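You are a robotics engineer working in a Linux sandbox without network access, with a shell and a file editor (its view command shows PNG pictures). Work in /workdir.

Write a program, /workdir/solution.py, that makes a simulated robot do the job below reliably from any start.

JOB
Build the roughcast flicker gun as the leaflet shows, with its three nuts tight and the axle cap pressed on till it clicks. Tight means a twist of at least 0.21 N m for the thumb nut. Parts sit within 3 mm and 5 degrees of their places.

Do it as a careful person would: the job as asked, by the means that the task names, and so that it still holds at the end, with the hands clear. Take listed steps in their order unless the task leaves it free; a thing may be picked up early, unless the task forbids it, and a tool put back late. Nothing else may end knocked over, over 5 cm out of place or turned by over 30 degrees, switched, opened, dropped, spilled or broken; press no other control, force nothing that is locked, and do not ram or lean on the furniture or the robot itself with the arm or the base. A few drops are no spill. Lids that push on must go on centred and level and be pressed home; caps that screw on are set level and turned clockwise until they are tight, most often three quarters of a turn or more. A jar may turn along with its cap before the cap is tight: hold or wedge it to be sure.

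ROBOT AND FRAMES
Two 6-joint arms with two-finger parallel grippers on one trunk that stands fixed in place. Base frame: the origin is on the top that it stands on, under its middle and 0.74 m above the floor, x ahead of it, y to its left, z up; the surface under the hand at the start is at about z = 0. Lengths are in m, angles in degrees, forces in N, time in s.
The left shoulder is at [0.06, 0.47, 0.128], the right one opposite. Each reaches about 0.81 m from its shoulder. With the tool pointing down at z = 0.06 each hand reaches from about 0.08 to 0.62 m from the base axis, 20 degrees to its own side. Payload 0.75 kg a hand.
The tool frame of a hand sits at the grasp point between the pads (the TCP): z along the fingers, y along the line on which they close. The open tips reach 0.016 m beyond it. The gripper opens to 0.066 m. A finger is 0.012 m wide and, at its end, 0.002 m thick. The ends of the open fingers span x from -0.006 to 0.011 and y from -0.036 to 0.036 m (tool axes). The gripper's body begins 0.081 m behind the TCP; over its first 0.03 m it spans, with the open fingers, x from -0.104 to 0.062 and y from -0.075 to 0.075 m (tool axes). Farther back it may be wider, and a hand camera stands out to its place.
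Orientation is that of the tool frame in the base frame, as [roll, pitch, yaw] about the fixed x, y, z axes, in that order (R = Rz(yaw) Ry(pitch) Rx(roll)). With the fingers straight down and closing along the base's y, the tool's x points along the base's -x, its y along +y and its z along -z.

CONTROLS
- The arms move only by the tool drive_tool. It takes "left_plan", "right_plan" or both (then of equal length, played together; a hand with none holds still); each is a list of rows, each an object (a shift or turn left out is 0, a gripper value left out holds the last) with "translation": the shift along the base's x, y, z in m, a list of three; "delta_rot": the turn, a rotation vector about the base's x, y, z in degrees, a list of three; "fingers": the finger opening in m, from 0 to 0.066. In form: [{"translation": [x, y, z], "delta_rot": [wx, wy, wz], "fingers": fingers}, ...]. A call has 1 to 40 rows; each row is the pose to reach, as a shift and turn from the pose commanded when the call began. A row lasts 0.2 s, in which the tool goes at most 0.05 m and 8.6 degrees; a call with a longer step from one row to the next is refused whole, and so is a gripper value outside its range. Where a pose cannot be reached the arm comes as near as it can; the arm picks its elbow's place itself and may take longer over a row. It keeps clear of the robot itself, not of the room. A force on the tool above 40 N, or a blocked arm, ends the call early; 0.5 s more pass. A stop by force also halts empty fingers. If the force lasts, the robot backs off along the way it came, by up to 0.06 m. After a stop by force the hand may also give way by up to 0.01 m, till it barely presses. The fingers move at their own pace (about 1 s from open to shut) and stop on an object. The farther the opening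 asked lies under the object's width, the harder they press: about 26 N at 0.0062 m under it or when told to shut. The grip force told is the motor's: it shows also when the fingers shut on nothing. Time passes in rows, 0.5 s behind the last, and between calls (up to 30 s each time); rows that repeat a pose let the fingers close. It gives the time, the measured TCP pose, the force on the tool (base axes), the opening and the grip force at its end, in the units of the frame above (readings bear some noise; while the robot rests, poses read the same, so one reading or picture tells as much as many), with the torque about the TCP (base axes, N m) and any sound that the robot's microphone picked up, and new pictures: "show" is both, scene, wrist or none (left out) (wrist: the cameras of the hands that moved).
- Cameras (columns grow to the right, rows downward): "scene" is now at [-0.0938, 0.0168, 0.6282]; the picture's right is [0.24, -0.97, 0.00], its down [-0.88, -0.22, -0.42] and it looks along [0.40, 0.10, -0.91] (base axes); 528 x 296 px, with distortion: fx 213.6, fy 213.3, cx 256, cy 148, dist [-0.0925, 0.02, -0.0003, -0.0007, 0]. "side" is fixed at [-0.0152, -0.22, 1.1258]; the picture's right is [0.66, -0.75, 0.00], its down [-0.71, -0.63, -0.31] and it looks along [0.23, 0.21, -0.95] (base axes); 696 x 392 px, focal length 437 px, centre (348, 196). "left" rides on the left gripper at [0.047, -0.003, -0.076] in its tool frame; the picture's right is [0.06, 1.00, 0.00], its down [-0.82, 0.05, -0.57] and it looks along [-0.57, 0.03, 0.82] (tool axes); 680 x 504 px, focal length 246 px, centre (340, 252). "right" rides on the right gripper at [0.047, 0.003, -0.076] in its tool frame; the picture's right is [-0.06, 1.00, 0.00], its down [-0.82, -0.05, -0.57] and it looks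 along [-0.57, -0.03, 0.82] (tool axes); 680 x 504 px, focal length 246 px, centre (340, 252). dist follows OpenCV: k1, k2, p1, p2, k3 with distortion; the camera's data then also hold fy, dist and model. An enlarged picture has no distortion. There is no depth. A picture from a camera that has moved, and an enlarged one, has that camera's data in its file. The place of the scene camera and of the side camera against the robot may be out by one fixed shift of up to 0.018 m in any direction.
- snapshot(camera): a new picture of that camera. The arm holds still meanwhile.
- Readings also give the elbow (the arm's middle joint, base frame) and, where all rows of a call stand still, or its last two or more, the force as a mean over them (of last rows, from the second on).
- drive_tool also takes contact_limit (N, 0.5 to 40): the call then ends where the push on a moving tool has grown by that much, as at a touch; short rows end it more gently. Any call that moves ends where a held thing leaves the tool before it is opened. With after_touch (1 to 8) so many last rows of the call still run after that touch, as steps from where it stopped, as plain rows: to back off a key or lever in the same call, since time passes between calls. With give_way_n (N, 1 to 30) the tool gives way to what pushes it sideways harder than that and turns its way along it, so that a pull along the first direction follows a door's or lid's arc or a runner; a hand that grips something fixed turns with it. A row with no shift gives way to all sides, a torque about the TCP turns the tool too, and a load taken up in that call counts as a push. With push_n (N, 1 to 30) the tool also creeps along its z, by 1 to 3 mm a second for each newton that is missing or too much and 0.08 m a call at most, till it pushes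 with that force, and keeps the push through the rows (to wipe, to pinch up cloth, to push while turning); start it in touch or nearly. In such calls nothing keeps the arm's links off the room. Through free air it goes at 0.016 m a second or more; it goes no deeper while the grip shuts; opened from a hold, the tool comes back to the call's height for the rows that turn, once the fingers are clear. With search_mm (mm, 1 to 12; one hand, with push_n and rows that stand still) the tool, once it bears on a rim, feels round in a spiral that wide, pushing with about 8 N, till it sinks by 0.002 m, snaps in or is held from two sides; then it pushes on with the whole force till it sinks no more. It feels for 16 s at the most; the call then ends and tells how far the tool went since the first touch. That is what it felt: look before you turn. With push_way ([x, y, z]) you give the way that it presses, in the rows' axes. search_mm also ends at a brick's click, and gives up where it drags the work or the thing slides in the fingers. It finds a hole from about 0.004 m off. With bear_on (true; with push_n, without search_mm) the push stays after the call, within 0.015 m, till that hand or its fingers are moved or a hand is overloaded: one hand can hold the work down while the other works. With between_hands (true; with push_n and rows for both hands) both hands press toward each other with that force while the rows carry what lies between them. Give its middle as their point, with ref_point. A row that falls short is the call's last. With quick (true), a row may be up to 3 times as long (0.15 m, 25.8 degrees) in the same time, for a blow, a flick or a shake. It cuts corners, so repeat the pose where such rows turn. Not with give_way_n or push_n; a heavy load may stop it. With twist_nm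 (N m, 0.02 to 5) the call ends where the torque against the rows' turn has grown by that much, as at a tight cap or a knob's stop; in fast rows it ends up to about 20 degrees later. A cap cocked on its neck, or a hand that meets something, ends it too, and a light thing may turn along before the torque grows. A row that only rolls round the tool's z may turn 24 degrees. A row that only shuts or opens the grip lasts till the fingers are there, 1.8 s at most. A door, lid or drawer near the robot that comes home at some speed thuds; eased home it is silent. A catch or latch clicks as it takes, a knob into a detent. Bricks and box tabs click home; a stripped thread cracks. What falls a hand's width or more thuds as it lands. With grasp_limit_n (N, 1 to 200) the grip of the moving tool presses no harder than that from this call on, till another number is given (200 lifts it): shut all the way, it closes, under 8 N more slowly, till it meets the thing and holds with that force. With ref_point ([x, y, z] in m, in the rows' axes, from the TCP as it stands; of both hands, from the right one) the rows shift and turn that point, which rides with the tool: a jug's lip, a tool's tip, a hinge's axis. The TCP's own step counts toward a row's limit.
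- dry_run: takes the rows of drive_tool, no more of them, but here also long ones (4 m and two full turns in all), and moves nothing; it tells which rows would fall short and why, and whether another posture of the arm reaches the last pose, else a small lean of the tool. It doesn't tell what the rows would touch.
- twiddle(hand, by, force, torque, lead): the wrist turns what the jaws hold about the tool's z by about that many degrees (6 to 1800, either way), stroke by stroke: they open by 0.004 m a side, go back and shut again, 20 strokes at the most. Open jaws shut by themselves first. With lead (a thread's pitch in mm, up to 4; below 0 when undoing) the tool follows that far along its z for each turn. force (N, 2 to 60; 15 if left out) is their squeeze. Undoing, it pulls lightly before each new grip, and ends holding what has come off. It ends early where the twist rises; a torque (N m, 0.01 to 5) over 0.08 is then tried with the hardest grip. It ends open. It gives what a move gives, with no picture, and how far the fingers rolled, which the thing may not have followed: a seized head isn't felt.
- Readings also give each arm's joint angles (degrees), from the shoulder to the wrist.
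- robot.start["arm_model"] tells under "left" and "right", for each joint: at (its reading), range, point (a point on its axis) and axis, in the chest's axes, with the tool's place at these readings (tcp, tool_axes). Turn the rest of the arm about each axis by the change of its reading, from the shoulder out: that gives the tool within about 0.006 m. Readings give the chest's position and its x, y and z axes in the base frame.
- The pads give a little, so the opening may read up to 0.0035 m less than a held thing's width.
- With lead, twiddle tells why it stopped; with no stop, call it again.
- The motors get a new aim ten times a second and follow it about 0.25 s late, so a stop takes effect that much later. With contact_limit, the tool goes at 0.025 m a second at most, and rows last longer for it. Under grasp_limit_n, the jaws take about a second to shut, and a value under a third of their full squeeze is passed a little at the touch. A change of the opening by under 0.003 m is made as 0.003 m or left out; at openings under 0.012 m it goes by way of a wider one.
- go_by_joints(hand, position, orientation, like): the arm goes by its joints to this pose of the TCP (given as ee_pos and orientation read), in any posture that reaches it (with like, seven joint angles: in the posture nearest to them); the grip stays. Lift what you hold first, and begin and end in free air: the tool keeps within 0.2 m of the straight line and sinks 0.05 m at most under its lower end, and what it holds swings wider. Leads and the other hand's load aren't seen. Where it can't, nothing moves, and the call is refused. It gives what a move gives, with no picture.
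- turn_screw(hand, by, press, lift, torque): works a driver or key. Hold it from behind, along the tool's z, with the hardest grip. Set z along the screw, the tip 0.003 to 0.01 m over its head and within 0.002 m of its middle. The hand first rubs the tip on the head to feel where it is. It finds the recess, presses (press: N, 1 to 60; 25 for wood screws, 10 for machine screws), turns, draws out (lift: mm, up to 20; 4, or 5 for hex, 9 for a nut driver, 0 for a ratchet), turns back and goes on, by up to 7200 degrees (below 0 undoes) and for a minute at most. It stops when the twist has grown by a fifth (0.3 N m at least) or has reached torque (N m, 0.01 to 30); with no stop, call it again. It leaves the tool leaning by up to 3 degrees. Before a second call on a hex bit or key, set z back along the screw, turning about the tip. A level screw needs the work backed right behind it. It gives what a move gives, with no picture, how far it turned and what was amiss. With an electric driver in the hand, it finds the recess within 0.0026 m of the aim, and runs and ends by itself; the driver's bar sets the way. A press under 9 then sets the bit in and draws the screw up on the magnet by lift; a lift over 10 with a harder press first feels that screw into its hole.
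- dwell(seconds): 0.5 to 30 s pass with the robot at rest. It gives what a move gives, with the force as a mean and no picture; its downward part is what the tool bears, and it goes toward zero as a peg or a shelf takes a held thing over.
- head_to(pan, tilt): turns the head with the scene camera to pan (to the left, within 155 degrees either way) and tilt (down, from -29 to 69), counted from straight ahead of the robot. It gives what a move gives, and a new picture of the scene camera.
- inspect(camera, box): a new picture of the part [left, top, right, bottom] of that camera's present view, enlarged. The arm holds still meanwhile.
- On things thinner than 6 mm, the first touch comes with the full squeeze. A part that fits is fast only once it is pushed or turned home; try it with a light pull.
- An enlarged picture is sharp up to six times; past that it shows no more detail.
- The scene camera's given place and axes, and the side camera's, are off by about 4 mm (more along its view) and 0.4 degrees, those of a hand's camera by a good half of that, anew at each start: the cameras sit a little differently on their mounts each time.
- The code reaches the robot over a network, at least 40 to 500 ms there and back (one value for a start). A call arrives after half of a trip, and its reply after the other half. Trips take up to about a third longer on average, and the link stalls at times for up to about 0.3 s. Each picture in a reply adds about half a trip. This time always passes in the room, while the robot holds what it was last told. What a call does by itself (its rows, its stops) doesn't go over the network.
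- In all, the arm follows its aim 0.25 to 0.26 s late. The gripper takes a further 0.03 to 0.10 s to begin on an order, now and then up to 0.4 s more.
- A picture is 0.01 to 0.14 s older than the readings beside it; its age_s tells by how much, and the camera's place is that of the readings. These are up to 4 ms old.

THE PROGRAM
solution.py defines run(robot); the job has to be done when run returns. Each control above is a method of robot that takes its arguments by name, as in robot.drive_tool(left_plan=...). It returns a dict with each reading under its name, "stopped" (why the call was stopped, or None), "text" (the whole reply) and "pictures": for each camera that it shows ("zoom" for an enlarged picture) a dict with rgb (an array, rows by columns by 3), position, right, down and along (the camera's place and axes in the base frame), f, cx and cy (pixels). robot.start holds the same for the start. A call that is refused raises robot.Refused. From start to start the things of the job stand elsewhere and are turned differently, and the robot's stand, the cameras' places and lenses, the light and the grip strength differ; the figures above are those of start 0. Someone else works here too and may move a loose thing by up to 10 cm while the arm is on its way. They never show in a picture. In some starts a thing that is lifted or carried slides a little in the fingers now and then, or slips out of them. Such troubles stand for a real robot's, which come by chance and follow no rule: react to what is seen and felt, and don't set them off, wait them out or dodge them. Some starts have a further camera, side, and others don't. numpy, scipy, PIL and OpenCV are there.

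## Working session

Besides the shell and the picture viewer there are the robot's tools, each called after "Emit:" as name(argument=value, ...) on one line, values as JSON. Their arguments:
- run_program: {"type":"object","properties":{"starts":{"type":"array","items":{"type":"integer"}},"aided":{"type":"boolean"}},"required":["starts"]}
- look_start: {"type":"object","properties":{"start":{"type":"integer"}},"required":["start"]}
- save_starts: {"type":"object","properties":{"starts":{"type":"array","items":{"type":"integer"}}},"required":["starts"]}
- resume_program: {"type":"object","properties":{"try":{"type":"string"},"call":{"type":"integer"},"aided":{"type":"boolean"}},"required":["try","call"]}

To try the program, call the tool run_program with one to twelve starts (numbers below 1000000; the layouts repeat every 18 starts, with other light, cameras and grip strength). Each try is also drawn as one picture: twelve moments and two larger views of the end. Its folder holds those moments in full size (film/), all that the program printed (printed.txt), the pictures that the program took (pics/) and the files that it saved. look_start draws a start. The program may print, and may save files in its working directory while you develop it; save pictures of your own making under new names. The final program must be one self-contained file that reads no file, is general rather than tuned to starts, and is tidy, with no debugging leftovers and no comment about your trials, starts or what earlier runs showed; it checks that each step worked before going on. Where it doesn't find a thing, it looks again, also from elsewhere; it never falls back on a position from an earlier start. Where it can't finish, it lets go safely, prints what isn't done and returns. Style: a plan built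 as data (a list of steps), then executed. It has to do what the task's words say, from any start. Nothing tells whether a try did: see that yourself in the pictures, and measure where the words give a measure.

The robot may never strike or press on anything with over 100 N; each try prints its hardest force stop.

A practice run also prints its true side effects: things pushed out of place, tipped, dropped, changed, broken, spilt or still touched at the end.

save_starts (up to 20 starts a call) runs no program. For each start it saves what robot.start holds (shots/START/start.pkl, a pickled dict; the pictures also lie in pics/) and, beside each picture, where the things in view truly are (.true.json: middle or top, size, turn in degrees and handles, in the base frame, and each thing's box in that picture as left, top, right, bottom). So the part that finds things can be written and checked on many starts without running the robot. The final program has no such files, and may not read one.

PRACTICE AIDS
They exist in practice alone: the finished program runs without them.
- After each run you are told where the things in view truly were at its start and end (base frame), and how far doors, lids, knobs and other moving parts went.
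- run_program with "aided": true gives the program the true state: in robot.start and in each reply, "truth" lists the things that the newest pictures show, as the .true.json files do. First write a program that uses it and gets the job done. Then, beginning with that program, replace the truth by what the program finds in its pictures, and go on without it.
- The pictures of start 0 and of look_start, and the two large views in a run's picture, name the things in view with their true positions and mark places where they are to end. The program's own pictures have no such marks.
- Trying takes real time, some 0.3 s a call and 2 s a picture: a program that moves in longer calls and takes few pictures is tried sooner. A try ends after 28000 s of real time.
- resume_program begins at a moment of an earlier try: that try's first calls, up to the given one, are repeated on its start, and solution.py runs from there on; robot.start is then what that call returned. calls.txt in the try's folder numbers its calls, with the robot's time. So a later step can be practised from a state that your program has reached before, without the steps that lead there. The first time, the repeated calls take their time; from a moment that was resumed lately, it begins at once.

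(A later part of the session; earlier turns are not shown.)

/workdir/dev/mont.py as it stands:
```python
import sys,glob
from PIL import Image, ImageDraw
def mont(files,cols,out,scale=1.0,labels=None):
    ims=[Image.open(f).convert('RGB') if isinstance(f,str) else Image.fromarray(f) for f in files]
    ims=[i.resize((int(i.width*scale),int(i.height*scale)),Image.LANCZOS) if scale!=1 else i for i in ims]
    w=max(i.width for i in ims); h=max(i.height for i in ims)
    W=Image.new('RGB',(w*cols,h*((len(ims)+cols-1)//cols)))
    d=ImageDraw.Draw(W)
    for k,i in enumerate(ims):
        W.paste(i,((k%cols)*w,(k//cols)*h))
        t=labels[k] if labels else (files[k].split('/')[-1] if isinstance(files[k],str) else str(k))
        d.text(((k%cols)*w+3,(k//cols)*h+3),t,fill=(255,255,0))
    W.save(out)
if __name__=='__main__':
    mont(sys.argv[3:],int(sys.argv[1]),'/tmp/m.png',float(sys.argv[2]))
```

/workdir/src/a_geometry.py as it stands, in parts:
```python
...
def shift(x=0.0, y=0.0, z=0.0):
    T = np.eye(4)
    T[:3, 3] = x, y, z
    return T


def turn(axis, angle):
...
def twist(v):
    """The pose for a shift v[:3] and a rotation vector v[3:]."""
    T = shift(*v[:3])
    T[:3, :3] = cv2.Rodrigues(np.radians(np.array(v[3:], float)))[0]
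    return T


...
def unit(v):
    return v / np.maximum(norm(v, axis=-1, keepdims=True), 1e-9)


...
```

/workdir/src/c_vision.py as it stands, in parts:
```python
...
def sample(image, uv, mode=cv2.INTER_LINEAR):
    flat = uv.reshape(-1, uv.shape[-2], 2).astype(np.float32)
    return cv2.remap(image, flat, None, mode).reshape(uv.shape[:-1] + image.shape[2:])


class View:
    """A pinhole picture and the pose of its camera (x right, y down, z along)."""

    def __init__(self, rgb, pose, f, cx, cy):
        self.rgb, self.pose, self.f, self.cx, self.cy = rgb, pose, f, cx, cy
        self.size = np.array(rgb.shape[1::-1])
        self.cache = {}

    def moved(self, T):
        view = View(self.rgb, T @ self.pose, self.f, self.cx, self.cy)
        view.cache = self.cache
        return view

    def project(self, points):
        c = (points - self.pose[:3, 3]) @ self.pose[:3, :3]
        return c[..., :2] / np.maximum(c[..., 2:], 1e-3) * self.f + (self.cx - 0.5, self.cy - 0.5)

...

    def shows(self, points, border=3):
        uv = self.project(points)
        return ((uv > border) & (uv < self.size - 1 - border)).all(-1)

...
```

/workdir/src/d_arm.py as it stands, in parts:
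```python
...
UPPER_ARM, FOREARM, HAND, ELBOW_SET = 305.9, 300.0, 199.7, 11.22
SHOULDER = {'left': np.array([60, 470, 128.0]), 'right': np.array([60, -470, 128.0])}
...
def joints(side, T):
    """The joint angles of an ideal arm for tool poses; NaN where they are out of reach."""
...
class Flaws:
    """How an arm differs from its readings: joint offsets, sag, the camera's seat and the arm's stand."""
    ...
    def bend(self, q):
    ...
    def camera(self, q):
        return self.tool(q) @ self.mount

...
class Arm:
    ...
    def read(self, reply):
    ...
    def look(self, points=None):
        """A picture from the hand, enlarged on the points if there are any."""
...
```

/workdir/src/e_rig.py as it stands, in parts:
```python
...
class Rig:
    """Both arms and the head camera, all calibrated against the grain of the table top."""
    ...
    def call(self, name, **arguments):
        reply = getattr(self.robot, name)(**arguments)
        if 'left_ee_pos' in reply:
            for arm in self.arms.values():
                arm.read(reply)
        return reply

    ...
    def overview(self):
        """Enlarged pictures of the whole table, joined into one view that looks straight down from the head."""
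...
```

View /workdir/runs/008_start0/overview.png

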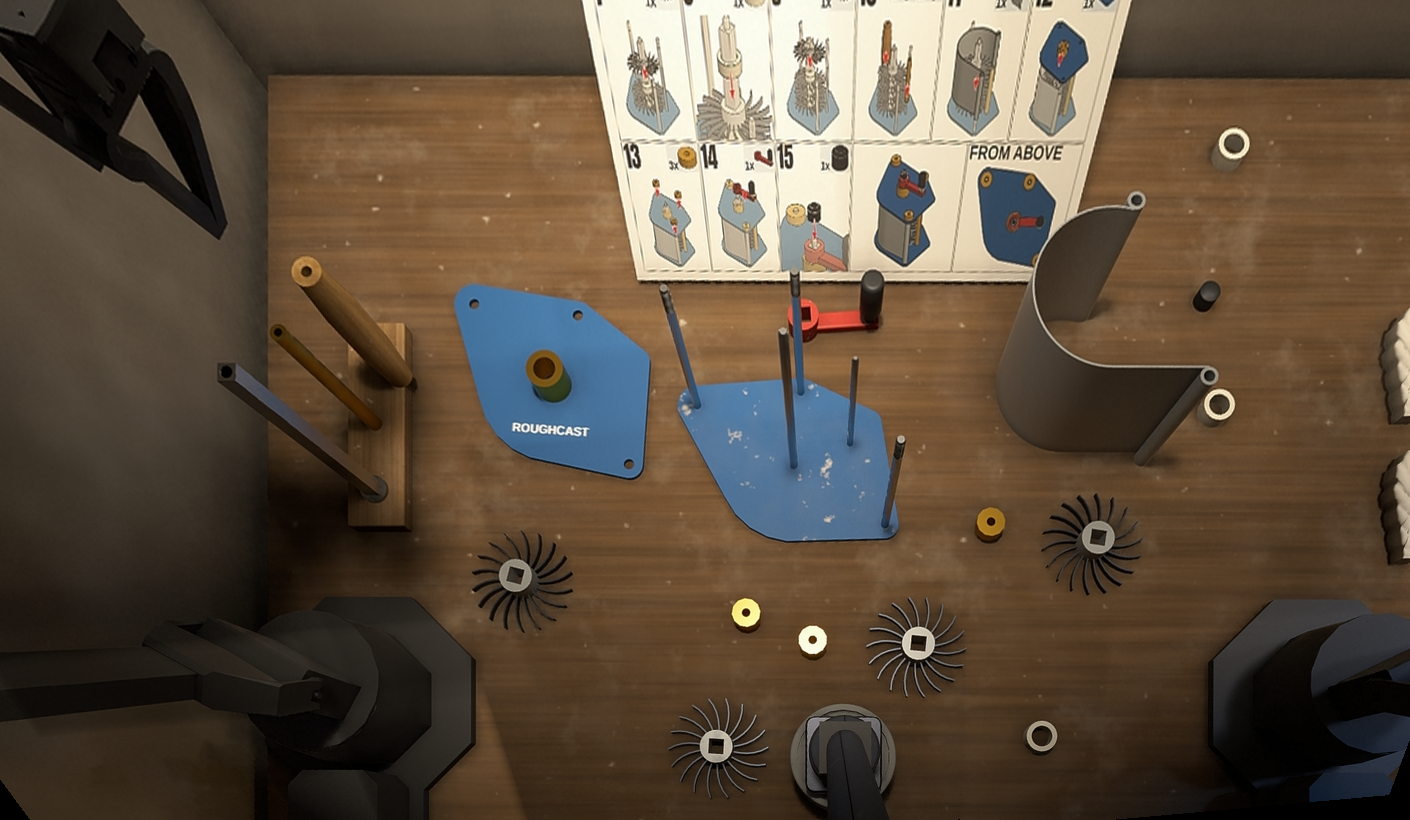

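View /workdir/runs/008_start5/overview.png

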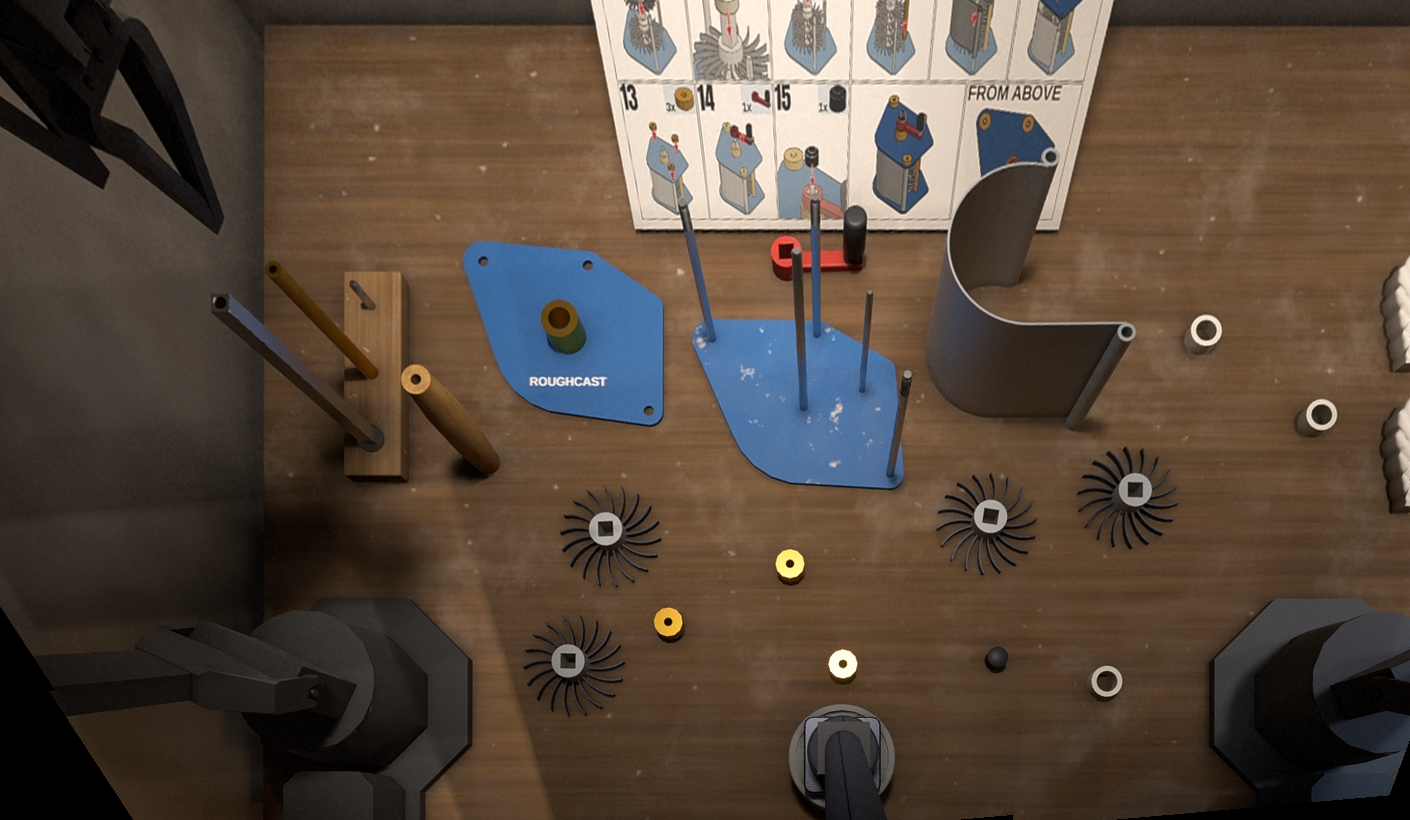

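View /workdir/runs/008_start9/overview.png

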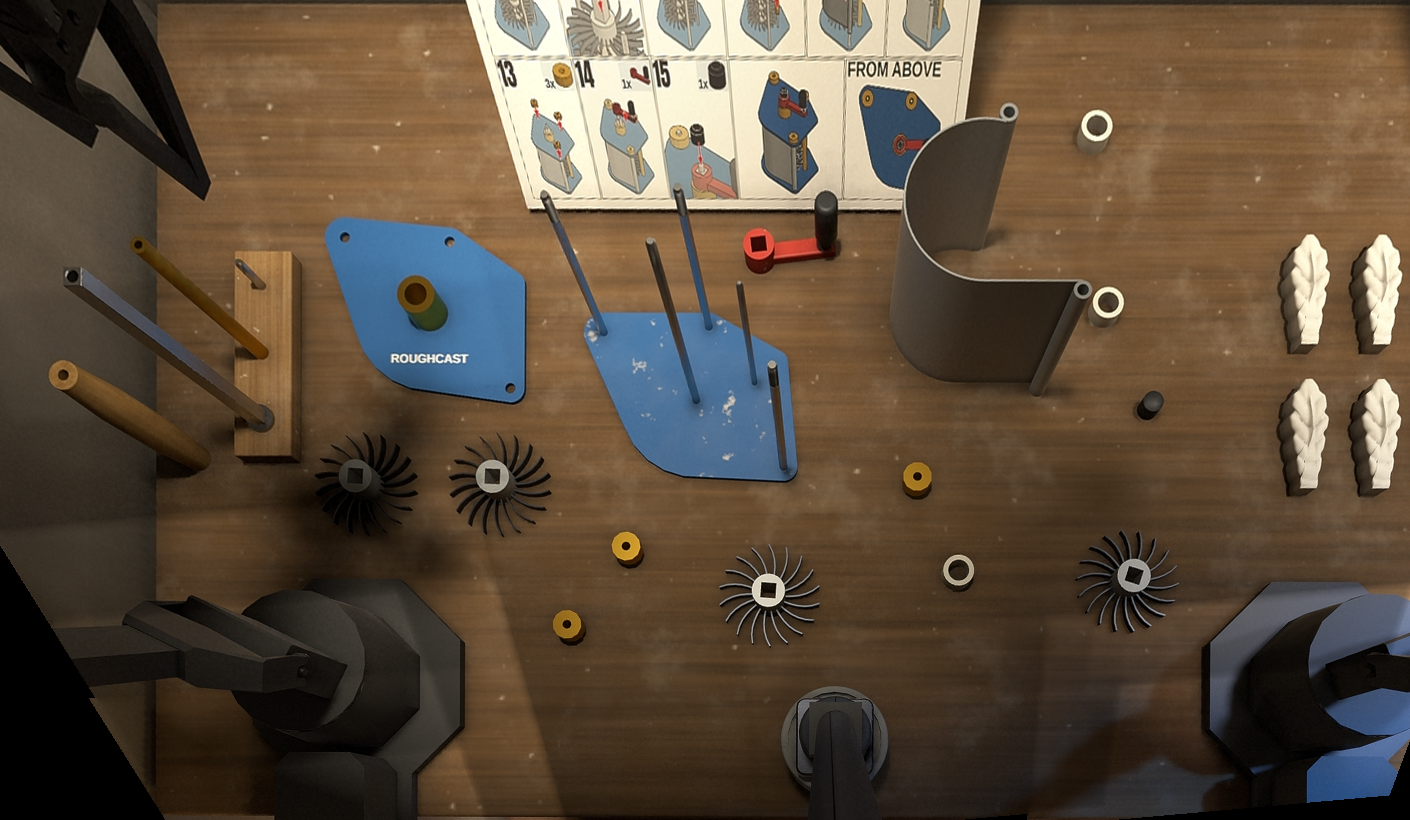

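```bash
cd /workdir; cat dev/ortho.py; cat dev/reg5.py | head -80; python3 - <<'E'
import pickle
s,log=pickle.load(open('/workdir/runs/008_start5/log.pkl','rb'))
print(s.keys())
for t in s['truth']: print(t)
for n,tag,kw,r,dt in log[:30]: print(n,tag,round(dt,2),r.get('time_s'),list((r.get('pictures') or {}).keys()))
E
```

```text
import sys; sys.path.insert(0,'/workdir/dev')
from base0 import *
from scipy.optimize import least_squares
def camT(p):
    R=np.c_[p['right'],p['down'],p['along']]; U,_,V=np.linalg.svd(R); return U@V,np.array(p['position'],float)
def pr(p,R,t,X):
    c=(X-t)@R; return np.stack([p['cx']+p['f']*c[...,0]/c[...,2],p['cy']+p['f']*c[...,1]/c[...,2]],-1),c[...,2]
RES=0.001; X0,Y0,NX,NY=-0.1,-0.6,760,1200
G=np.stack(list(np.meshgrid(X0+RES*np.arange(NX),Y0+RES*np.arange(NY),indexing='ij'))+[np.zeros((NX,NY))],-1)
def warp(p,R,t):
    uv,z=pr(p,R,t,G); uv=(uv-0.5).astype(np.float32); uv[z<0.01]=-9
    im=cv2.remap(p['rgb'],uv[...,0],uv[...,1],cv2.INTER_CUBIC)
    h,w=p['rgb'].shape[:2]
    m=(uv[...,0]>1)&(uv[...,0]<w-2)&(uv[...,1]>1)&(uv[...,1]<h-2)
    return im,m
def feat(im,m):
    f=im.astype(np.float32); L=np.log(f.mean(2)+8)
    s=cv2.GaussianBlur(f,(0,0),1.0)
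    wood=m&(s[...,0]>s[...,1]*1.08)&(s[...,0]<s[...,1]*1.65)&(s[...,2]>0.3*s[...,0])&(s[...,2]<0.8*s[...,0])&(s[...,0]>45)
    wood=cv2.erode(wood.astype(np.uint8),np.ones((5,5)))>0
    return cv2.GaussianBlur(L,(0,0),0.9)-cv2.GaussianBlur(L,(0,0),3),wood
def register(p,R,t,ref,refm,verbose=False):
    for it,S in enumerate((30,10,4,3)):
        im,m=warp(p,R,t); F,m=feat(im,m); A=[];B=[]; P=18
        for i in range(P+S,NX-P-S,14):
            for j in range(P+S,NY-P-S,14):
                if np.hypot(*(G[i,j,:2]-t[:2]))>max(t[2]*1.3,0.18): continue
                if m[i-P:i+P,j-P:j+P].mean()<0.99 or refm[i-P:i+P,j-P:j+P].mean()<0.95: continue
                r=cv2.matchTemplate(ref[i-P-S:i+P+S,j-P-S:j+P+S],F[i-P:i+P,j-P:j+P],cv2.TM_CCOEFF_NORMED)
                a,b=np.unravel_index(r.argmax(),r.shape)
                if r[a,b]<0.55 or min(a,b)==0 or max(a,b)==2*S: continue
                da=0.5*(r[a-1,b]-r[a+1,b])/(r[a-1,b]-2*r[a,b]+r[a+1,b]); db=0.5*(r[a,b-1]-r[a,b+1])/(r[a,b-1]-2*r[a,b]+r[a,b+1])
                A.append(G[i,j]); B.append(G[i,j]+np.r_[a+da-S,b+db-S,0]*RES)
        if len(A)<8: return None
        A=np.array(A);B=np.array(B); rays=(A-t)@R
        def res(x):
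            d=rays@(Rot.from_rotvec(x[:3]).as_matrix()@R).T; o=t+x[3:]
            return np.r_[((o-d*(o[2]/d[:,2:]))-B)[:,:2].ravel()*1000,x[:3]*2,x[3:]*10]
        s=least_squares(res,np.zeros(6),loss='soft_l1',f_scale=1)
        s=least_squares(res,s.x,loss='cauchy',f_scale=0.3 if it else 1)
        R=Rot.from_rotvec(s.x[:3]).as_matrix()@R; t=t+s.x[3:]
    return R,t,len(A),np.median(abs(s.fun))
def build(pics,R0=np.eye(3),dt=np.zeros(3)):
    acc=np.zeros((NX,NY,3),np.float32); n=np.zeros((NX,NY),np.float32)
    for p in pics:
        R,t=camT(p); im,m=warp(p,R0@R,t+dt); acc+=im*m[...,None]; n+=m
    return (acc/np.maximum(n,1)[...,None]).astype(np.uint8),n>0
import sys; sys.path.insert(0,'/workdir/dev')
from ortho import *
np.set_printoptions(precision=2,suppress=True,linewidth=200)
st,log=pickle.load(open('/workdir/runs/004_start2/log.pkl','rb'))
pics=[r['pictures']['zoom'] for n,tag,kw,r,cmd,t in log if tag=='ortho']
sx,_=pickle.load(open('/workdir/dev/reg004.pkl','rb'))
o,m=build(pics,Rot.from_rotvec(sx[:3]).as_matrix(),sx[3:]); ref,refm=feat(o,m)
src=open('/workdir/runs/005_start2/solution.py').read(); exec(src[src.index('CAL='):src.index('def run')])
V={}
for k,p in enumerate(pics):
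    R,t=camT(p); V['o%d'%k]=dict(p,R=Rot.from_rotvec(sx[:3]).as_matrix()@R,t=t+sx[3:])
for k,h,tag,z in _:
    if tag=='cal': V['c%d'%k]=dict(log[k][3]['pictures'][h],R=z[0],t=z[1],hand=h)
st,log=pickle.load(open('/workdir/runs/003_start2/log.pkl','rb'))
for k,(n,tag,kw,r,cmd,t) in enumerate(log):
    if n=='inspect' and kw['camera']=='side':
        p=r['pictures']['zoom'];R,t=camT(p); V['s%d'%k]=dict(p,R=Rot.from_rotvec(sx[:3]).as_matrix()@R,t=t+sx[3:])
st,log=pickle.load(open('/workdir/runs/005_start2/log.pkl','rb'))
for k,(n,tag,kw,r,cmd,t) in enumerate(log):
    if tag=='view' and r['pictures']:
        h='left' if 'left_plan' in kw else 'right'
        p=truepic(h,r['pictures'][h]); R,t=camT(p); z=register(p,R,t,ref,refm)
        if z and z[2]>30:
            dR=z[0]@R.T; dt=z[1]-t; print(k,h,Rot.from_matrix(dR).as_rotvec(degrees=True),dt*1000,z[2:])
        else: dR=np.eye(3); dt=0; print(k,'no')
        V[k]=dict(p,R=dR@R,t=t+dt,hand=h)
    if n=='inspect':
        p=truepic(kw['camera'],r['pictures']['zoom']); R,t=camT(p)
        V[k]=dict(p,R=dR@R,t=t+dt,hand=kw['camera']) if tag!='grip' else dict(p,R=R,t=t,other=truepic('left',[l for l in log[:k] if l[3]['pictures'] and 'left' in l[3]['pictures']][-1][3]['pictures']['left']))
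pickle.dump(V,open('/workdir/dev/views2.pkl','wb'))
print(list(V))
dict_keys(['stopped', 'text', 'time_s', 'left_ee_pos', 'left_orientation', 'left_contact_force', 'left_ft_torque', 'left_width', 'left_finger_force', 'left_joint angles', 'left_elbow', 'right_ee_pos', 'right_orientation', 'right_contact_force', 'right_ft_torque', 'right_width', 'right_finger_force', 'right_joint angles', 'right_elbow', 'chest position', 'chest axes', 'head pan, tilt', 'truth', 'pictures', 'arm_model'])
{'name': 'flicker gun frame', 'centre': [0.357, 0.043, 0.085], 'size': [0.199, 0.182, 0.169], 'yaw': -85.0, 'tilt': 0, 'foot_top_z': [0.0, 0.169]}
{'name': 'square shaft', 'centre': [0.315, 0.46, 0.092], 'size': [0.026, 0.026, 0.156], 'yaw': -90.0, 'tilt': 0, 'foot_top_z': [0.014, 0.17]}
{'name': 'spring comb wheel', 'centre': [0.226, 0.229, 0.009], 'size': [0.1, 0.1, 0.018], 'yaw': -88.0, 'tilt': 0, 'foot_top_z': [0.0, 0.018]}
{'name': 'nylon spacer', 'centre': [0.342, -0.471, 0.006], 'size': [0.03, 0.03, 0.012], 'yaw': -41.0, 'tilt': 0, 'foot_top_z': [0.0, 0.012]}
{'name': 'spring comb wheel', 'centre': [0.097, 0.266, 0.009], 'size': [0.1, 0.1, 0.018], 'yaw': -1.0, 'tilt': 0, 'foot_top_z': [0.0, 0.018]}
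{'name': 'nylon spacer', 'centre': [0.08, -0.261, 0.006], 'size': [0.03, 0.03, 0.012], 'yaw': -97.0, 'tilt': 0, 'foot_top_z': [0.0, 0.012]}
{'name': 'spring comb wheel', 'centre': [0.238, -0.145, 0.009], 'size': [0.1, 0.1, 0.018], 'yaw': -99.0, 'tilt': 0, 'foot_top_z': [0.0, 0.018]}
{'name': 'nylon spacer', 'centre': [0.424, -0.358, 0.006], 'size': [0.03, 0.03, 0.012], 'yaw': 70.0, 'tilt': 0, 'foot_top_z': [0.0, 0.012]}
{'name': 'spring comb wheel', 'centre': [0.264, -0.286, 0.009], 'size': [0.1, 0.1, 0.018], 'yaw': -91.0, 'tilt': 0, 'foot_top_z': [0.0, 0.018]}
{'name': 'flicker bar', 'centre': [0.38, 0.46, 0.07], 'size': [0.014, 0.014, 0.111], 'yaw': -90.0, 'tilt': 0, 'foot_top_z': [0.014, 0.125]}
{'name': 'wooden carrying handle', 'centre': [0.301, 0.353, 0.056], 'size': [0.031, 0.031, 0.113], 'yaw': -158.0, 'tilt': 0, 'foot_top_z': [0.0, 0.113]}
{'name': 'curved hood', 'centre': [0.412, -0.161, 0.056], 'size': [0.155, 0.159, 0.113], 'yaw': -89.0, 'tilt': 0, 'foot_top_z': [0.0, 0.113]}
{'name': 'upper side plate', 'centre': [0.428, 0.277, 0.013], 'size': [0.199, 0.182, 0.026], 'yaw': -90.0, 'tilt': 0, 'foot_top_z': [0.0, 0.026]}
{'name': 'crank', 'centre': [0.498, 0.023, 0.025], 'size': [0.091, 0.029, 0.05], 'yaw': -88.0, 'tilt': 0, 'foot_top_z': [0.0, 0.05]}
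{'name': 'thumb nut', 'centre': [0.137, 0.169, 0.007], 'size': [0.028, 0.028, 0.014], 'yaw': -35.0, 'tilt': 0, 'foot_top_z': [0.0, 0.014]}
{'name': 'thumb nut', 'centre': [0.194, 0.05, 0.007], 'size': [0.028, 0.028, 0.014], 'yaw': -61.0, 'tilt': 0, 'foot_top_z': [0.0, 0.014]}
go_by_joints  0.25 1.0 []
drive_tool  0.43 2.8 []
go_by_joints  0.25 3.8 []
drive_tool  0.51 6.1 []
head_to head 0.58 7.4 ['scene']
inspect tiles 0.26 None ['zoom']
inspect tiles 0.37 None ['zoom']
inspect tiles 0.3 None ['zoom']
inspect tiles 0.37 None ['zoom']
inspect tiles 0.29 None ['zoom']
inspect tiles 0.27 None ['zoom']
inspect tiles 0.28 None ['zoom']
inspect tiles 0.26 None ['zoom']
inspect tiles 0.26 None ['zoom']
inspect tiles 0.25 None ['zoom']
inspect tiles 0.26 None ['zoom']
inspect tiles 0.25 None ['zoom']
inspect tiles 0.23 None ['zoom']
inspect tiles 0.26 None ['zoom']
inspect tiles 0.25 None ['zoom']
drive_tool cal 0.47 15.2 []
snapshot cal 0.39 None ['left']
drive_tool cal 0.49 17.4 []
snapshot cal 0.37 None ['left']
drive_tool cal 0.78 20.6 []
snapshot cal 1.2 None ['left']
drive_tool cal 1.05 25.6 []
drive_tool cal 0.42 26.8 []
snapshot cal 0.4 None ['left']
drive_tool cal 0.57 29.8 []
```

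```bash
cd /workdir; python3 - <<'E'
s=open('src/c_vision.py').read()
s=s.replace('''    def shows(self, points, border=3):''','''    def ground(self, uv, z=0.0):
        """Where the rays through pixels meet a level plane."""
        return meet(self.pose, self.rays(uv), z)

    def shows(self, points, border=3):''')
s=s.replace('''class View:
''','''def meet(pose, rays, z=0.0):
    rays = rays @ pose[:3, :3].T
    return pose[:3, 3] + rays * ((z - pose[2, 3]) / np.minimum(rays[:, 2:], -1e-3))


class View:
''')
s+='''

def wood_grain(rgb, valid):
    """The fine texture of a picture, and where it has the colour that most of it has."""
    light = np.log(rgb.astype(np.float32).mean(2) + 8)
    soft = np.log(cv2.GaussianBlur(rgb.astype(np.float32), (0, 0), 1.5) + 4)
    hue = soft[..., ::2] - soft[..., 1:2]
    valid = valid & (light > np.log(30))
    wood = valid & (norm(hue - np.median(hue[valid], 0), axis=2) < 0.2) if valid.any() else valid
    return cv2.GaussianBlur(light, (0, 0), 0.9) - cv2.GaussianBlur(light, (0, 0), 3), wood.astype(np.float32)


def match_table(view, overview, half=18):
    """Pairs of rays, of a hand's view and of the overview, that meet on the table top."""
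    if 'grain' not in overview.cache:
        overview.cache['grain'] = wood_grain(overview.rgb, overview.rgb.any(2))
    texture, bare = overview.cache['grain']
    centre = overview.project(view.ground(np.array([[view.cx, 0.75 * view.cy]]))[0])
    low, high = np.maximum(centre - 260, 0).astype(int), np.minimum(centre + 260, overview.size).astype(int)
    if (high - low).min() < 100:
        return None
    pixels = np.stack(np.meshgrid(*map(np.arange, low, high)), -1)
    ground = overview.ground(pixels.reshape(-1, 2)).reshape(pixels.shape[:2] + (3,))
    steep = unit(view.pose[:3, 3] - ground)[..., 2] > 0.6
    for reach, stride, slack in ((55, 20, 5), (9, 20, 1.5), (3, 14, 0.8)):
        uv = view.project(ground)
        mine, wood = wood_grain(sample(view.rgb, uv, cv2.INTER_CUBIC), view.shows(ground) & steep)
        wood, pairs = cv2.blur(wood, (2 * half + 5,) * 2), []
        for i, j in itertools.product(*[range(half, n - half, stride) for n in mine.shape]):
            corner = np.maximum(pixels[i, j] - half - reach, 0)
            window = texture[corner[1]:pixels[i, j, 1] + half + reach + 1, corner[0]:pixels[i, j, 0] + half + reach + 1]
            if wood[i, j] < 0.95:
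                continue
            likeness = cv2.matchTemplate(window, mine[i - half:i + half + 1, j - half:j + half + 1], cv2.TM_CCOEFF_NORMED)
            _, best, _, (u, v) = cv2.minMaxLoc(likeness)
            found = corner + half + (u, v)
            if best > 0.4 and 0 < u < likeness.shape[1] - 1 and 0 < v < likeness.shape[0] - 1 and bare[found[1], found[0]]:
                a, b = np.array([likeness[v, u - 1], likeness[v - 1, u]]), np.array([likeness[v, u + 1], likeness[v + 1, u]])
                pairs.append((uv[i, j], ground[i, j, :2], found + 0.5 * (a - b) / np.minimum(a - 2 * best + b, -1e-6)))
        if len(pairs) < 12:
            return None
        own, here, there = map(np.array, zip(*pairs))
        target = overview.ground(there)[:, :2]
        good = cv2.findHomography(here, target, cv2.RANSAC, slack)[1].ravel() > 0
        if good.sum() < 12:
            return None
        rays, pose = view.rays(own[good]), view.pose
        x = least_squares(lambda x: np.r_[(meet(pose @ twist(x), rays)[:, :2] - target[good]).ravel(), x / 10],
                          np.zeros(6), loss='soft_l1').x
        view = view.moved(pose @ twist(x) @ inv(pose))
    return rays, overview.rays(there[good])
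'''
open('src/c_vision.py','w').write(s)
E
cat > /tmp/t1.py <<'E'
exec(open('/workdir/dev/look.py').read())
class Replay:
    def __init__(s,path): s.start,s.log=pickle.load(open(path,'rb')); s.k=0
    def __getattr__(s,n):
        if n.startswith('_'): raise AttributeError(n)
        def f(**kw):
            while s.log[s.k][0]!=n: s.k+=1
            s.k+=1; return s.log[s.k-1][3]
        return f
def load(st):
    r=Replay('/workdir/runs/008_start%d/log.pkl'%st); rig=Rig(r)
    rig.lens=rig.call('head_to')['pictures']['scene']; o=rig.overview(); looks=[]
    for s,a in rig.arms.items():
        for k in range(10): v=a.look(); looks.append((s,a.q,v))
    return r,rig,o,looks
if __name__=='__main__':
  for st in (0,5,9):
    r,rig,o,looks=load(st); out=[]
    for s,q,v in looks:
        t=time.time(); m=match_table(v,o); print(st,s,None if m is None else len(m[0]),round(time.time()-t,2),end=' | ')
        if m: out.append((s,q,m))
    print()
    pickle.dump((out,o.pose),open('/tmp/m%d.pkl'%st,'wb'))
E
python3 /tmp/t1.py
```

```text
0 left 227 0.6 | 0 left 166 0.4 | 0 left 178 0.44 | 0 left 148 0.37 | 0 left 145 0.29 | 0 left 209 0.33 | 0 left None 0.08 | 0 left None 0.08 | 0 left 165 0.32 | 0 left 218 0.32 | 0 right 220 0.39 | 0 right 175 0.37 | 0 right 237 0.33 | 0 right 116 0.31 | 0 right 168 0.36 | 0 right 187 0.42 | 0 right None 0.13 | 0 right None 0.08 | 0 right 137 0.33 | 0 right 275 0.37 | 
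5 left 212 0.43 | 5 left 190 0.29 | 5 left 281 0.33 | 5 left 153 0.28 | 5 left 225 0.35 | 5 left 219 0.34 | 5 left None 0.08 | 5 left None 0.08 | 5 left 261 0.35 | 5 left 207 0.34 | 5 right 294 0.42 | 5 right 205 0.38 | 5 right 297 0.37 | 5 right 153 0.34 | 5 right 233 0.38 | 5 right 180 0.35 | 5 right None 0.07 | 5 right 130 0.29 | 5 right 232 0.37 | 5 right 290 0.39 | 
9 left None 0.16 | 9 left 152 0.33 | 9 left 239 0.46 | 9 left 163 0.32 | 9 left 178 0.35 | 9 left 349 0.43 | 9 left 165 0.29 | 9 left 195 0.32 | 9 left 276 0.39 | 9 left 218 0.34 | 9 right 366 0.43 | 9 right 383 0.47 | 9 right 334 0.46 | 9 right 348 0.56 | 9 right 369 0.46 | 9 right 318 0.45 | 9 right None 0.06 | 9 right 211 0.34 | 9 right 313 0.41 | 9 right 304 0.37 | 
```

```bash
cd /workdir; cat > /tmp/t2.py <<'E'
exec(open('/workdir/dev/look.py').read())
HEAD=np.array([10,10,10,0.4,0.4,0.4])
def solve(out,opose,doubt=Flaws.DOUBT,n=40):
    out=[(s,q,m[0][np.linspace(0,len(m[0])-1,n).astype(int)],m[1][np.linspace(0,len(m[0])-1,n).astype(int)]) for s,q,m in out]
    def unpack(x):
        eye=shift(*opose[:3,3]); head=eye@twist(x[:6]*HEAD)@inv(eye)
        return head,{s:Flaws(s,Flaws.USUAL+doubt*x[6+18*i:24+18*i]) for i,s in enumerate(SHOULDER)}
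    def res(x,split=False):
        head,F=unpack(x)
        r=[(meet(F[s].camera(q),a)-meet(head@opose,b))[:,:2] for s,q,a,b in out]
        if split: return r
        return np.r_[np.concatenate(r).ravel()/1.0,x]
    t=time.time(); z=least_squares(res,np.zeros(42),loss='soft_l1',f_scale=1.5)
    head,F=unpack(z.x); print('t',time.time()-t,'head',z.x[:6]*HEAD)
    for s in F: print(s,F[s].values)
    print([round(float(np.sqrt((r**2).sum(1).mean())),2) for r in res(z.x,True)])
    return head,F
if __name__=='__main__':
  for st in (0,5,9):
    out,opose=pickle.load(open('/tmp/m%d.pkl'%st,'rb')); solve(out,opose)
E
python3 /tmp/t2.py
```

```text
t 0.749603271484375 head [ 6.36 11.47  5.05  0.01  0.25  0.04]
left [-1.26  0.34 -0.3   3.68 -0.15  2.53  0.11 -0.38  0.08 -1.44 -0.42 -0.71 -0.12 -0.08  0.02 -1.44 -3.58 -1.26]
right [-0.28 -0.1   0.95  0.56 -0.5  -2.63  0.03 -0.57 -0.07  0.37  0.99  0.57  0.26 -0.15 -0.02 -0.68  0.04  0.2 ]
[0.39, 0.32, 0.38, 0.27, 0.41, 0.26, 0.34, 0.48, 0.3, 0.31, 0.33, 0.38, 0.45, 0.31, 0.33, 0.33]
t 0.9714381694793701 head [4.95 9.23 0.41 0.02 0.04 0.18]
left [ 0.3  -0.21  0.87 -0.78 -0.33 -3.93  0.05 -0.45 -0.02  1.22  0.98 -1.79  0.06 -0.04 -0.02  0.95 -0.97  0.  ]
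right [-0.53 -0.36  1.06  2.24 -1.77 -1.05  0.01 -0.58 -0.   -2.15 -0.32  2.91 -0.07 -0.05 -0.01 -2.76 -1.91 -0.1 ]
[0.31, 0.27, 0.32, 0.33, 0.25, 0.25, 0.33, 0.4, 0.31, 0.29, 0.48, 0.46, 0.47, 0.25, 0.33, 0.31, 0.41]
t 1.5655395984649658 head [-8.05  4.75 -2.49  0.09 -0.07 -0.07]
left [-0.1   0.26 -0.08 -0.77 -2.01 -0.11 -0.12 -0.19  0.06  0.12 -2.1  -1.37 -0.18  0.08 -0.   -0.43  3.72  0.18]
right [-2.84  0.87 -1.64  7.12  1.64  0.59 -0.8   0.28  0.29  3.5  -0.46 -0.08  0.22 -0.08  0.    3.17 -6.14 -0.72]
[0.41, 0.45, 0.55, 0.45, 0.42, 0.31, 0.29, 0.52, 0.41, 0.58, 0.39, 0.94, 0.88, 0.47, 0.55, 0.75, 0.71, 0.74]
```

```bash
cd /workdir; cat > /tmp/t3.py <<'E'
exec(open('/tmp/t2.py').read().split("if __name__")[0])
for st in (0,5,9):
    s,log=pickle.load(open('/workdir/runs/008_start%d/log.pkl'%st,'rb'))
    print(st,s['chest position'],s['chest axes'],[j['point'] for j in s['arm_model']['right']['joints']][:3] if 'joints' in s['arm_model']['right'] else list(s['arm_model']['right'].keys()))
    print({k:(round(p['f'],1),p['cx'],p['cy']) for k,p in s['pictures'].items()})
    # told vs joint angle readings
    for n,tag,kw,r,dt in log[20:]:
        if n=='drive_tool' and tag=='cal' and 'right_plan' in kw:
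            T=shift(*np.array(r['right_ee_pos'])*1000); T[:3,:3]=Rotation.from_euler('xyz',r['right_orientation'],degrees=True).as_matrix()
            q=np.array(r['right_joint angles']); print(joints('right',T)-np.delete(q,2),end=' ')
            break
    print()
out,opose=pickle.load(open('/tmp/m9.pkl','rb'))
head,F=solve(out,opose)
for s,q,(a,b) in out:
    tgt=meet(head@opose,b)[:,:2]; P=F[s].camera(q)
    z=least_squares(lambda x:(meet(shift(*P[:3,3])@twist(x)@shift(*-P[:3,3])@P,a)[:,:2]-tgt).ravel(),np.zeros(6),loss='soft_l1')
    print(s,q,z.x,round(np.sqrt(2*np.mean(z.fun**2)),2))
E
python3 /tmp/t3.py
```

```text
0 [0.0, -0.0, 0.1279] [[1.0, -0.0002, 0.0], [0.0002, 1.0, 0.0], [0.0, 0.0, 1.0]] ['at', 'range', 'point', 'axis', 'slides', 'tcp', 'tool_axes']
{'scene': (213.6, 256.0, 148.0), 'right': (245.8, 340.0, 252.0), 'left': (245.8, 340.0, 252.0), 'side': (436.7, 348.0, 196.0)}
[ 0.01  0.03 -0.02  0.02 -0.07 -0.  ] 
5 [0.0001, 0.0001, 0.1279] [[1.0, -0.0002, 0.0], [0.0002, 1.0, 0.0], [0.0, 0.0, 1.0]] ['at', 'range', 'point', 'axis', 'slides', 'tcp', 'tool_axes']
{'scene': (247.0, 256.0, 148.0), 'right': (245.8, 340.0, 252.0), 'left': (245.8, 340.0, 252.0), 'side': (418.1, 348.0, 196.0)}
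[ 0.01 -0.11  0.13  0.   -0.14  0.08] 
9 [0.0001, -0.0, 0.128] [[1.0, 0.0, 0.0], [0.0, 1.0, 0.0], [0.0, 0.0, 1.0]] ['at', 'range', 'point', 'axis', 'slides', 'tcp', 'tool_axes']
{'scene': (257.5, 256.0, 148.0), 'right': (245.8, 340.0, 252.0), 'left': (245.8, 340.0, 252.0), 'side': (426.7, 348.0, 196.0)}
[ 0.05  0.06  0.01 -0.03 -0.04  0.2 ] 
t 2.4570400714874268 head [-8.05  4.75 -2.49  0.09 -0.07 -0.07]
left [-0.1   0.26 -0.08 -0.77 -2.01 -0.11 -0.12 -0.19  0.06  0.12 -2.1  -1.37 -0.18  0.08 -0.   -0.43  3.72  0.18]
right [-2.84  0.87 -1.64  7.12  1.64  0.59 -0.8   0.28  0.29  3.5  -0.46 -0.08  0.22 -0.08  0.    3.17 -6.14 -0.72]
[0.41, 0.45, 0.55, 0.45, 0.42, 0.31, 0.29, 0.52, 0.41, 0.58, 0.39, 0.94, 0.88, 0.47, 0.55, 0.75, 0.71, 0.74]
left [-48.78   0.52  88.86  -0.04  91.32  -0.29] [ 0.56 -0.03  0.22  0.02  0.05 -0.02] 0.33
left [-66.24  -2.01  91.28   0.17  90.83  50.14] [-0.58 -0.22  0.1   0.06 -0.07  0.07] 0.35
left [-54.2   23.44  56.01   0.35 101.46 -89.6 ] [ 0.59  0.12  0.11 -0.06  0.09  0.03] 0.38
left [ -56.03   18.21   63.53    0.08   98.74 -154.96] [ 0.74 -0.07 -0.26 -0.    0.11  0.02] 0.38
left [ -50.28   11.     79.23  -19.15   66.74 -139.22] [-0.26  0.01  0.2   0.01 -0.03 -0.  ] 0.34
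left [-58.43   9.27  63.6    0.21  77.63  -0.  ] [-0.8  -0.34  0.62  0.09 -0.1   0.02] 0.28
left [-60.86   7.06  80.73   8.51  79.91 -34.3 ] [ 0.22  0.45 -0.15 -0.06 -0.   -0.05] 0.27
left [-56.35  15.01  68.28   0.12  97.04  99.97] [ 0.11 -0.08  0.28  0.06  0.03  0.02] 0.37
left [-52.02 -13.21 103.92  -0.04  89.09 159.8 ] [ 0.07 -0.17 -0.02  0.02  0.04  0.  ] 0.39
right [ 11.47 -20.72 111.72   8.33  71.76 -26.83] [-0.14  0.08 -0.5  -0.02 -0.01 -0.02] 0.28
right [48.26  0.12 89.24 -0.04 91.36 -0.67] [ 0.8   0.01 -0.11 -0.02  0.1   0.02] 0.31
right [ 66.54  -2.02  91.31  -0.27  90.68 -49.61] [ 0.79 -1.33  0.45  0.19  0.04  0.03] 0.32
right [ 54.32  23.2   56.08  -0.11 101.75  89.63] [ 1.    1.07 -1.22 -0.15  0.16 -0.02] 0.31
right [ 56.08  18.12  64.03   0.    98.06 155.04] [ 1.11 -0.6  -0.19  0.03  0.18 -0.04] 0.31
right [ 50.42  10.53  79.8   19.09  66.49 139.38] [ 1.43 -0.36 -1.13  0.06  0.29 -0.07] 0.35
right [60.94  7.15 80.38 -8.38 80.46 34.18] [ 0.92 -0.54 -0.08  0.12  0.04  0.12] 0.26
right [  56.25   14.77   68.74    0.3    96.79 -100.19] [ 1.43  0.01 -0.76 -0.06  0.3   0.01] 0.33
right [  52.24  -13.51  104.21    0.13   88.99 -159.71] [ 0.56 -2.18  0.4   0.36 -0.01  0.07] 0.35
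```

```bash
cd /workdir; sed -i "s/z=least_squares(res,np.zeros(42),loss='soft_l1',f_scale=1.5)/z=least_squares(res,np.zeros(42),method='lm'); print(z.cost,z.nfev)/" /tmp/t2.py; python3 /tmp/t2.py
```

```text
45.295643200686534 8
t 0.4968883991241455 head [ 6.29 11.2   5.07  0.01  0.25  0.04]
left [-1.25  0.34 -0.31  3.68 -0.15  2.53  0.11 -0.37  0.09 -1.42 -0.43 -0.67 -0.12 -0.08  0.02 -1.56 -3.82 -1.21]
right [-0.27 -0.1   0.95  0.56 -0.51 -2.62  0.02 -0.58 -0.07  0.37  0.98  0.57  0.26 -0.15 -0.02 -0.71 -0.21  0.22]
[0.39, 0.32, 0.38, 0.27, 0.41, 0.26, 0.34, 0.48, 0.3, 0.31, 0.33, 0.38, 0.45, 0.31, 0.33, 0.33]
45.178034691039876 7
t 0.36634230613708496 head [4.96 9.04 0.41 0.02 0.04 0.18]
left [ 0.3  -0.22  0.86 -0.78 -0.33 -3.92  0.05 -0.45 -0.02  1.22  0.98 -1.78  0.06 -0.04 -0.03  0.95 -1.17 -0.  ]
right [-0.53 -0.36  1.07  2.24 -1.77 -1.05  0.02 -0.59 -0.01 -2.14 -0.32  2.88 -0.07 -0.05 -0.01 -2.73 -2.09 -0.12]
[0.31, 0.27, 0.32, 0.33, 0.25, 0.25, 0.33, 0.4, 0.32, 0.29, 0.48, 0.46, 0.47, 0.25, 0.33, 0.31, 0.42]
131.3759902726013 9
t 0.4983828067779541 head [-8.04  5.04 -2.7   0.09 -0.08 -0.06]
left [-0.09  0.23 -0.07 -0.77 -2.02 -0.11 -0.11 -0.19  0.06  0.11 -2.1  -1.37 -0.18  0.08 -0.   -0.4   3.94  0.09]
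right [-2.84  0.8  -1.65  7.12  1.63  0.58 -0.76  0.31  0.29  3.53 -0.45 -0.09  0.22 -0.08  0.    3.29 -5.76 -0.84]
[0.42, 0.46, 0.55, 0.46, 0.43, 0.32, 0.29, 0.53, 0.42, 0.62, 0.41, 0.89, 0.84, 0.48, 0.55, 0.77, 0.72, 0.73]
```

```bash
cd /workdir; cat > /tmp/t4.py <<'E'
exec(open('/workdir/dev/look.py').read())
HEAD=np.array([10,10,10,0.4,0.4,0.4])
def cam(side,q,v,e):
    F=Flaws(side,v); q=q+F.bend(q)+e['gain']*(q-np.array([0,0,90,0,90,0]))/57.3
    base=F.stand@shift(*SHOULDER[side])@twist(np.r_[0,0,0,e['tilt'],0])@turn('z',q[0])@twist(np.r_[e['so'],0,e['sk'][0],0,0])
    elbow=base@turn('y',q[1]+ELBOW_SET)@shift(z=UPPER_ARM+e['len'][0])@twist([0,0,0,e['sk'][1],0,e['sk'][2]])
    wrist=elbow@turn('y',q[2]-ELBOW_SET)@shift(z=FOREARM+e['len'][1])@turn('x',e['sk'][3])
    return wrist@turn('z',q[3])@turn('y',q[4])@turn('x',e['sk'][4])@turn('z',q[5])@shift(z=HAND)@F.mount
EX={'gain':(6,1),'tilt':(2,1),'so':(2,3),'sk':(5,1),'len':(2,3)}
def solve(out,opose,use,n=30):
    out=[(s,q,m[0][np.linspace(0,len(m[0])-1,n).astype(int)],m[1][np.linspace(0,len(m[0])-1,n).astype(int)]) for s,q,m in out]
    k=sum(EX[u][0] for u in use)
    def unpack(x):
        eye=shift(*opose[:3,3]); head=eye@twist(x[:6]*HEAD)@inv(eye); P={}
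        for i,s in enumerate(SHOULDER):
            y=x[6+(18+k)*i:6+(18+k)*(i+1)]; e={u:np.zeros(EX[u][0]) for u in EX}; j=18
            for u in use: e[u]=y[j:j+EX[u][0]]*EX[u][1]; j+=EX[u][0]
            P[s]=(Flaws.USUAL+Flaws.DOUBT*y[:18],e)
        return head,P
    def res(x,split=False):
        head,P=unpack(x)
        r=[(meet(cam(s,q,*P[s]),a)-meet(head@opose,b))[:,:2] for s,q,a,b in out]
        return r if split else np.r_[np.concatenate(r).ravel()/0.5,x]
    z=least_squares(res,np.zeros(42+2*k),method='lm'); head,P=unpack(z.x)
    print(use,round(z.cost,1),[P[s][1][u] for s in P for u in use])
    return P
for st in (0,5,9):
    out,opose=pickle.load(open('/tmp/m%d.pkl'%st,'rb'))
    for use in ([],['gain'],['tilt'],['so'],['sk'],['len']): solve(out,opose,use)
E
python3 /tmp/t4.py
```

```text
[] 137.5 []
['gain'] 120.3 [array([-0.09, -0.45, -0.35, -0.15, -0.35, -0.  ]), array([ 0.05, -0.26, -0.18, -0.17, -0.41, -0.  ])]
['tilt'] 109.7 [array([0.36, 0.24]), array([ 0.01, -0.16])]
['so'] 123.5 [array([ 2.64, -0.35]), array([-0.61,  0.59])]
['sk'] 123.6 [array([ 0.3 ,  0.04, -0.29,  0.11,  0.02]), array([-0.09, -0.08, -0.18, -0.12, -0.21])]
['len'] 123.8 [array([-1.07,  0.84]), array([-0.77, -1.03])]
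[] 135.0 []
['gain'] 121.8 [array([ 0.01, -0.3 , -0.08, -0.01, -0.26, -0.  ]), array([ 0.04,  0.5 ,  0.19, -0.04,  0.04, -0.  ])]
['tilt'] 120.3 [array([ 0.06, -0.1 ]), array([0.11, 0.01])]
['so'] 123.1 [array([-0.38, -1.3 ]), array([-1.42, -0.16])]
['sk'] 121.2 [array([ 0.25, -0.01, -0.02,  0.05, -0.  ]), array([ 0.12,  0.02,  0.02,  0.02, -0.06])]
['len'] 125.0 [array([-1.46, -1.53]), array([-0.45, -1.68])]
[] 361.8 []
['gain'] 325.4 [array([-0.12, -0.22, -0.08, -0.05, -0.21,  0.  ]), array([-0.02,  0.81,  0.11,  0.35,  0.59,  0.02])]
['tilt'] 118.9 [array([-0.09,  0.07]), array([0.26, 0.49])]
['so'] 232.2 [array([-0.96,  0.4 ]), array([ 2.83, -4.64])]
['sk'] 208.5 [array([-0.22,  0.03,  0.16, -0.02,  0.09]), array([ 0.69, -0.09,  0.28,  0.01,  0.15])]
['len'] 355.3 [array([-3.26, -3.91]), array([-3.49, -3.44])]
```

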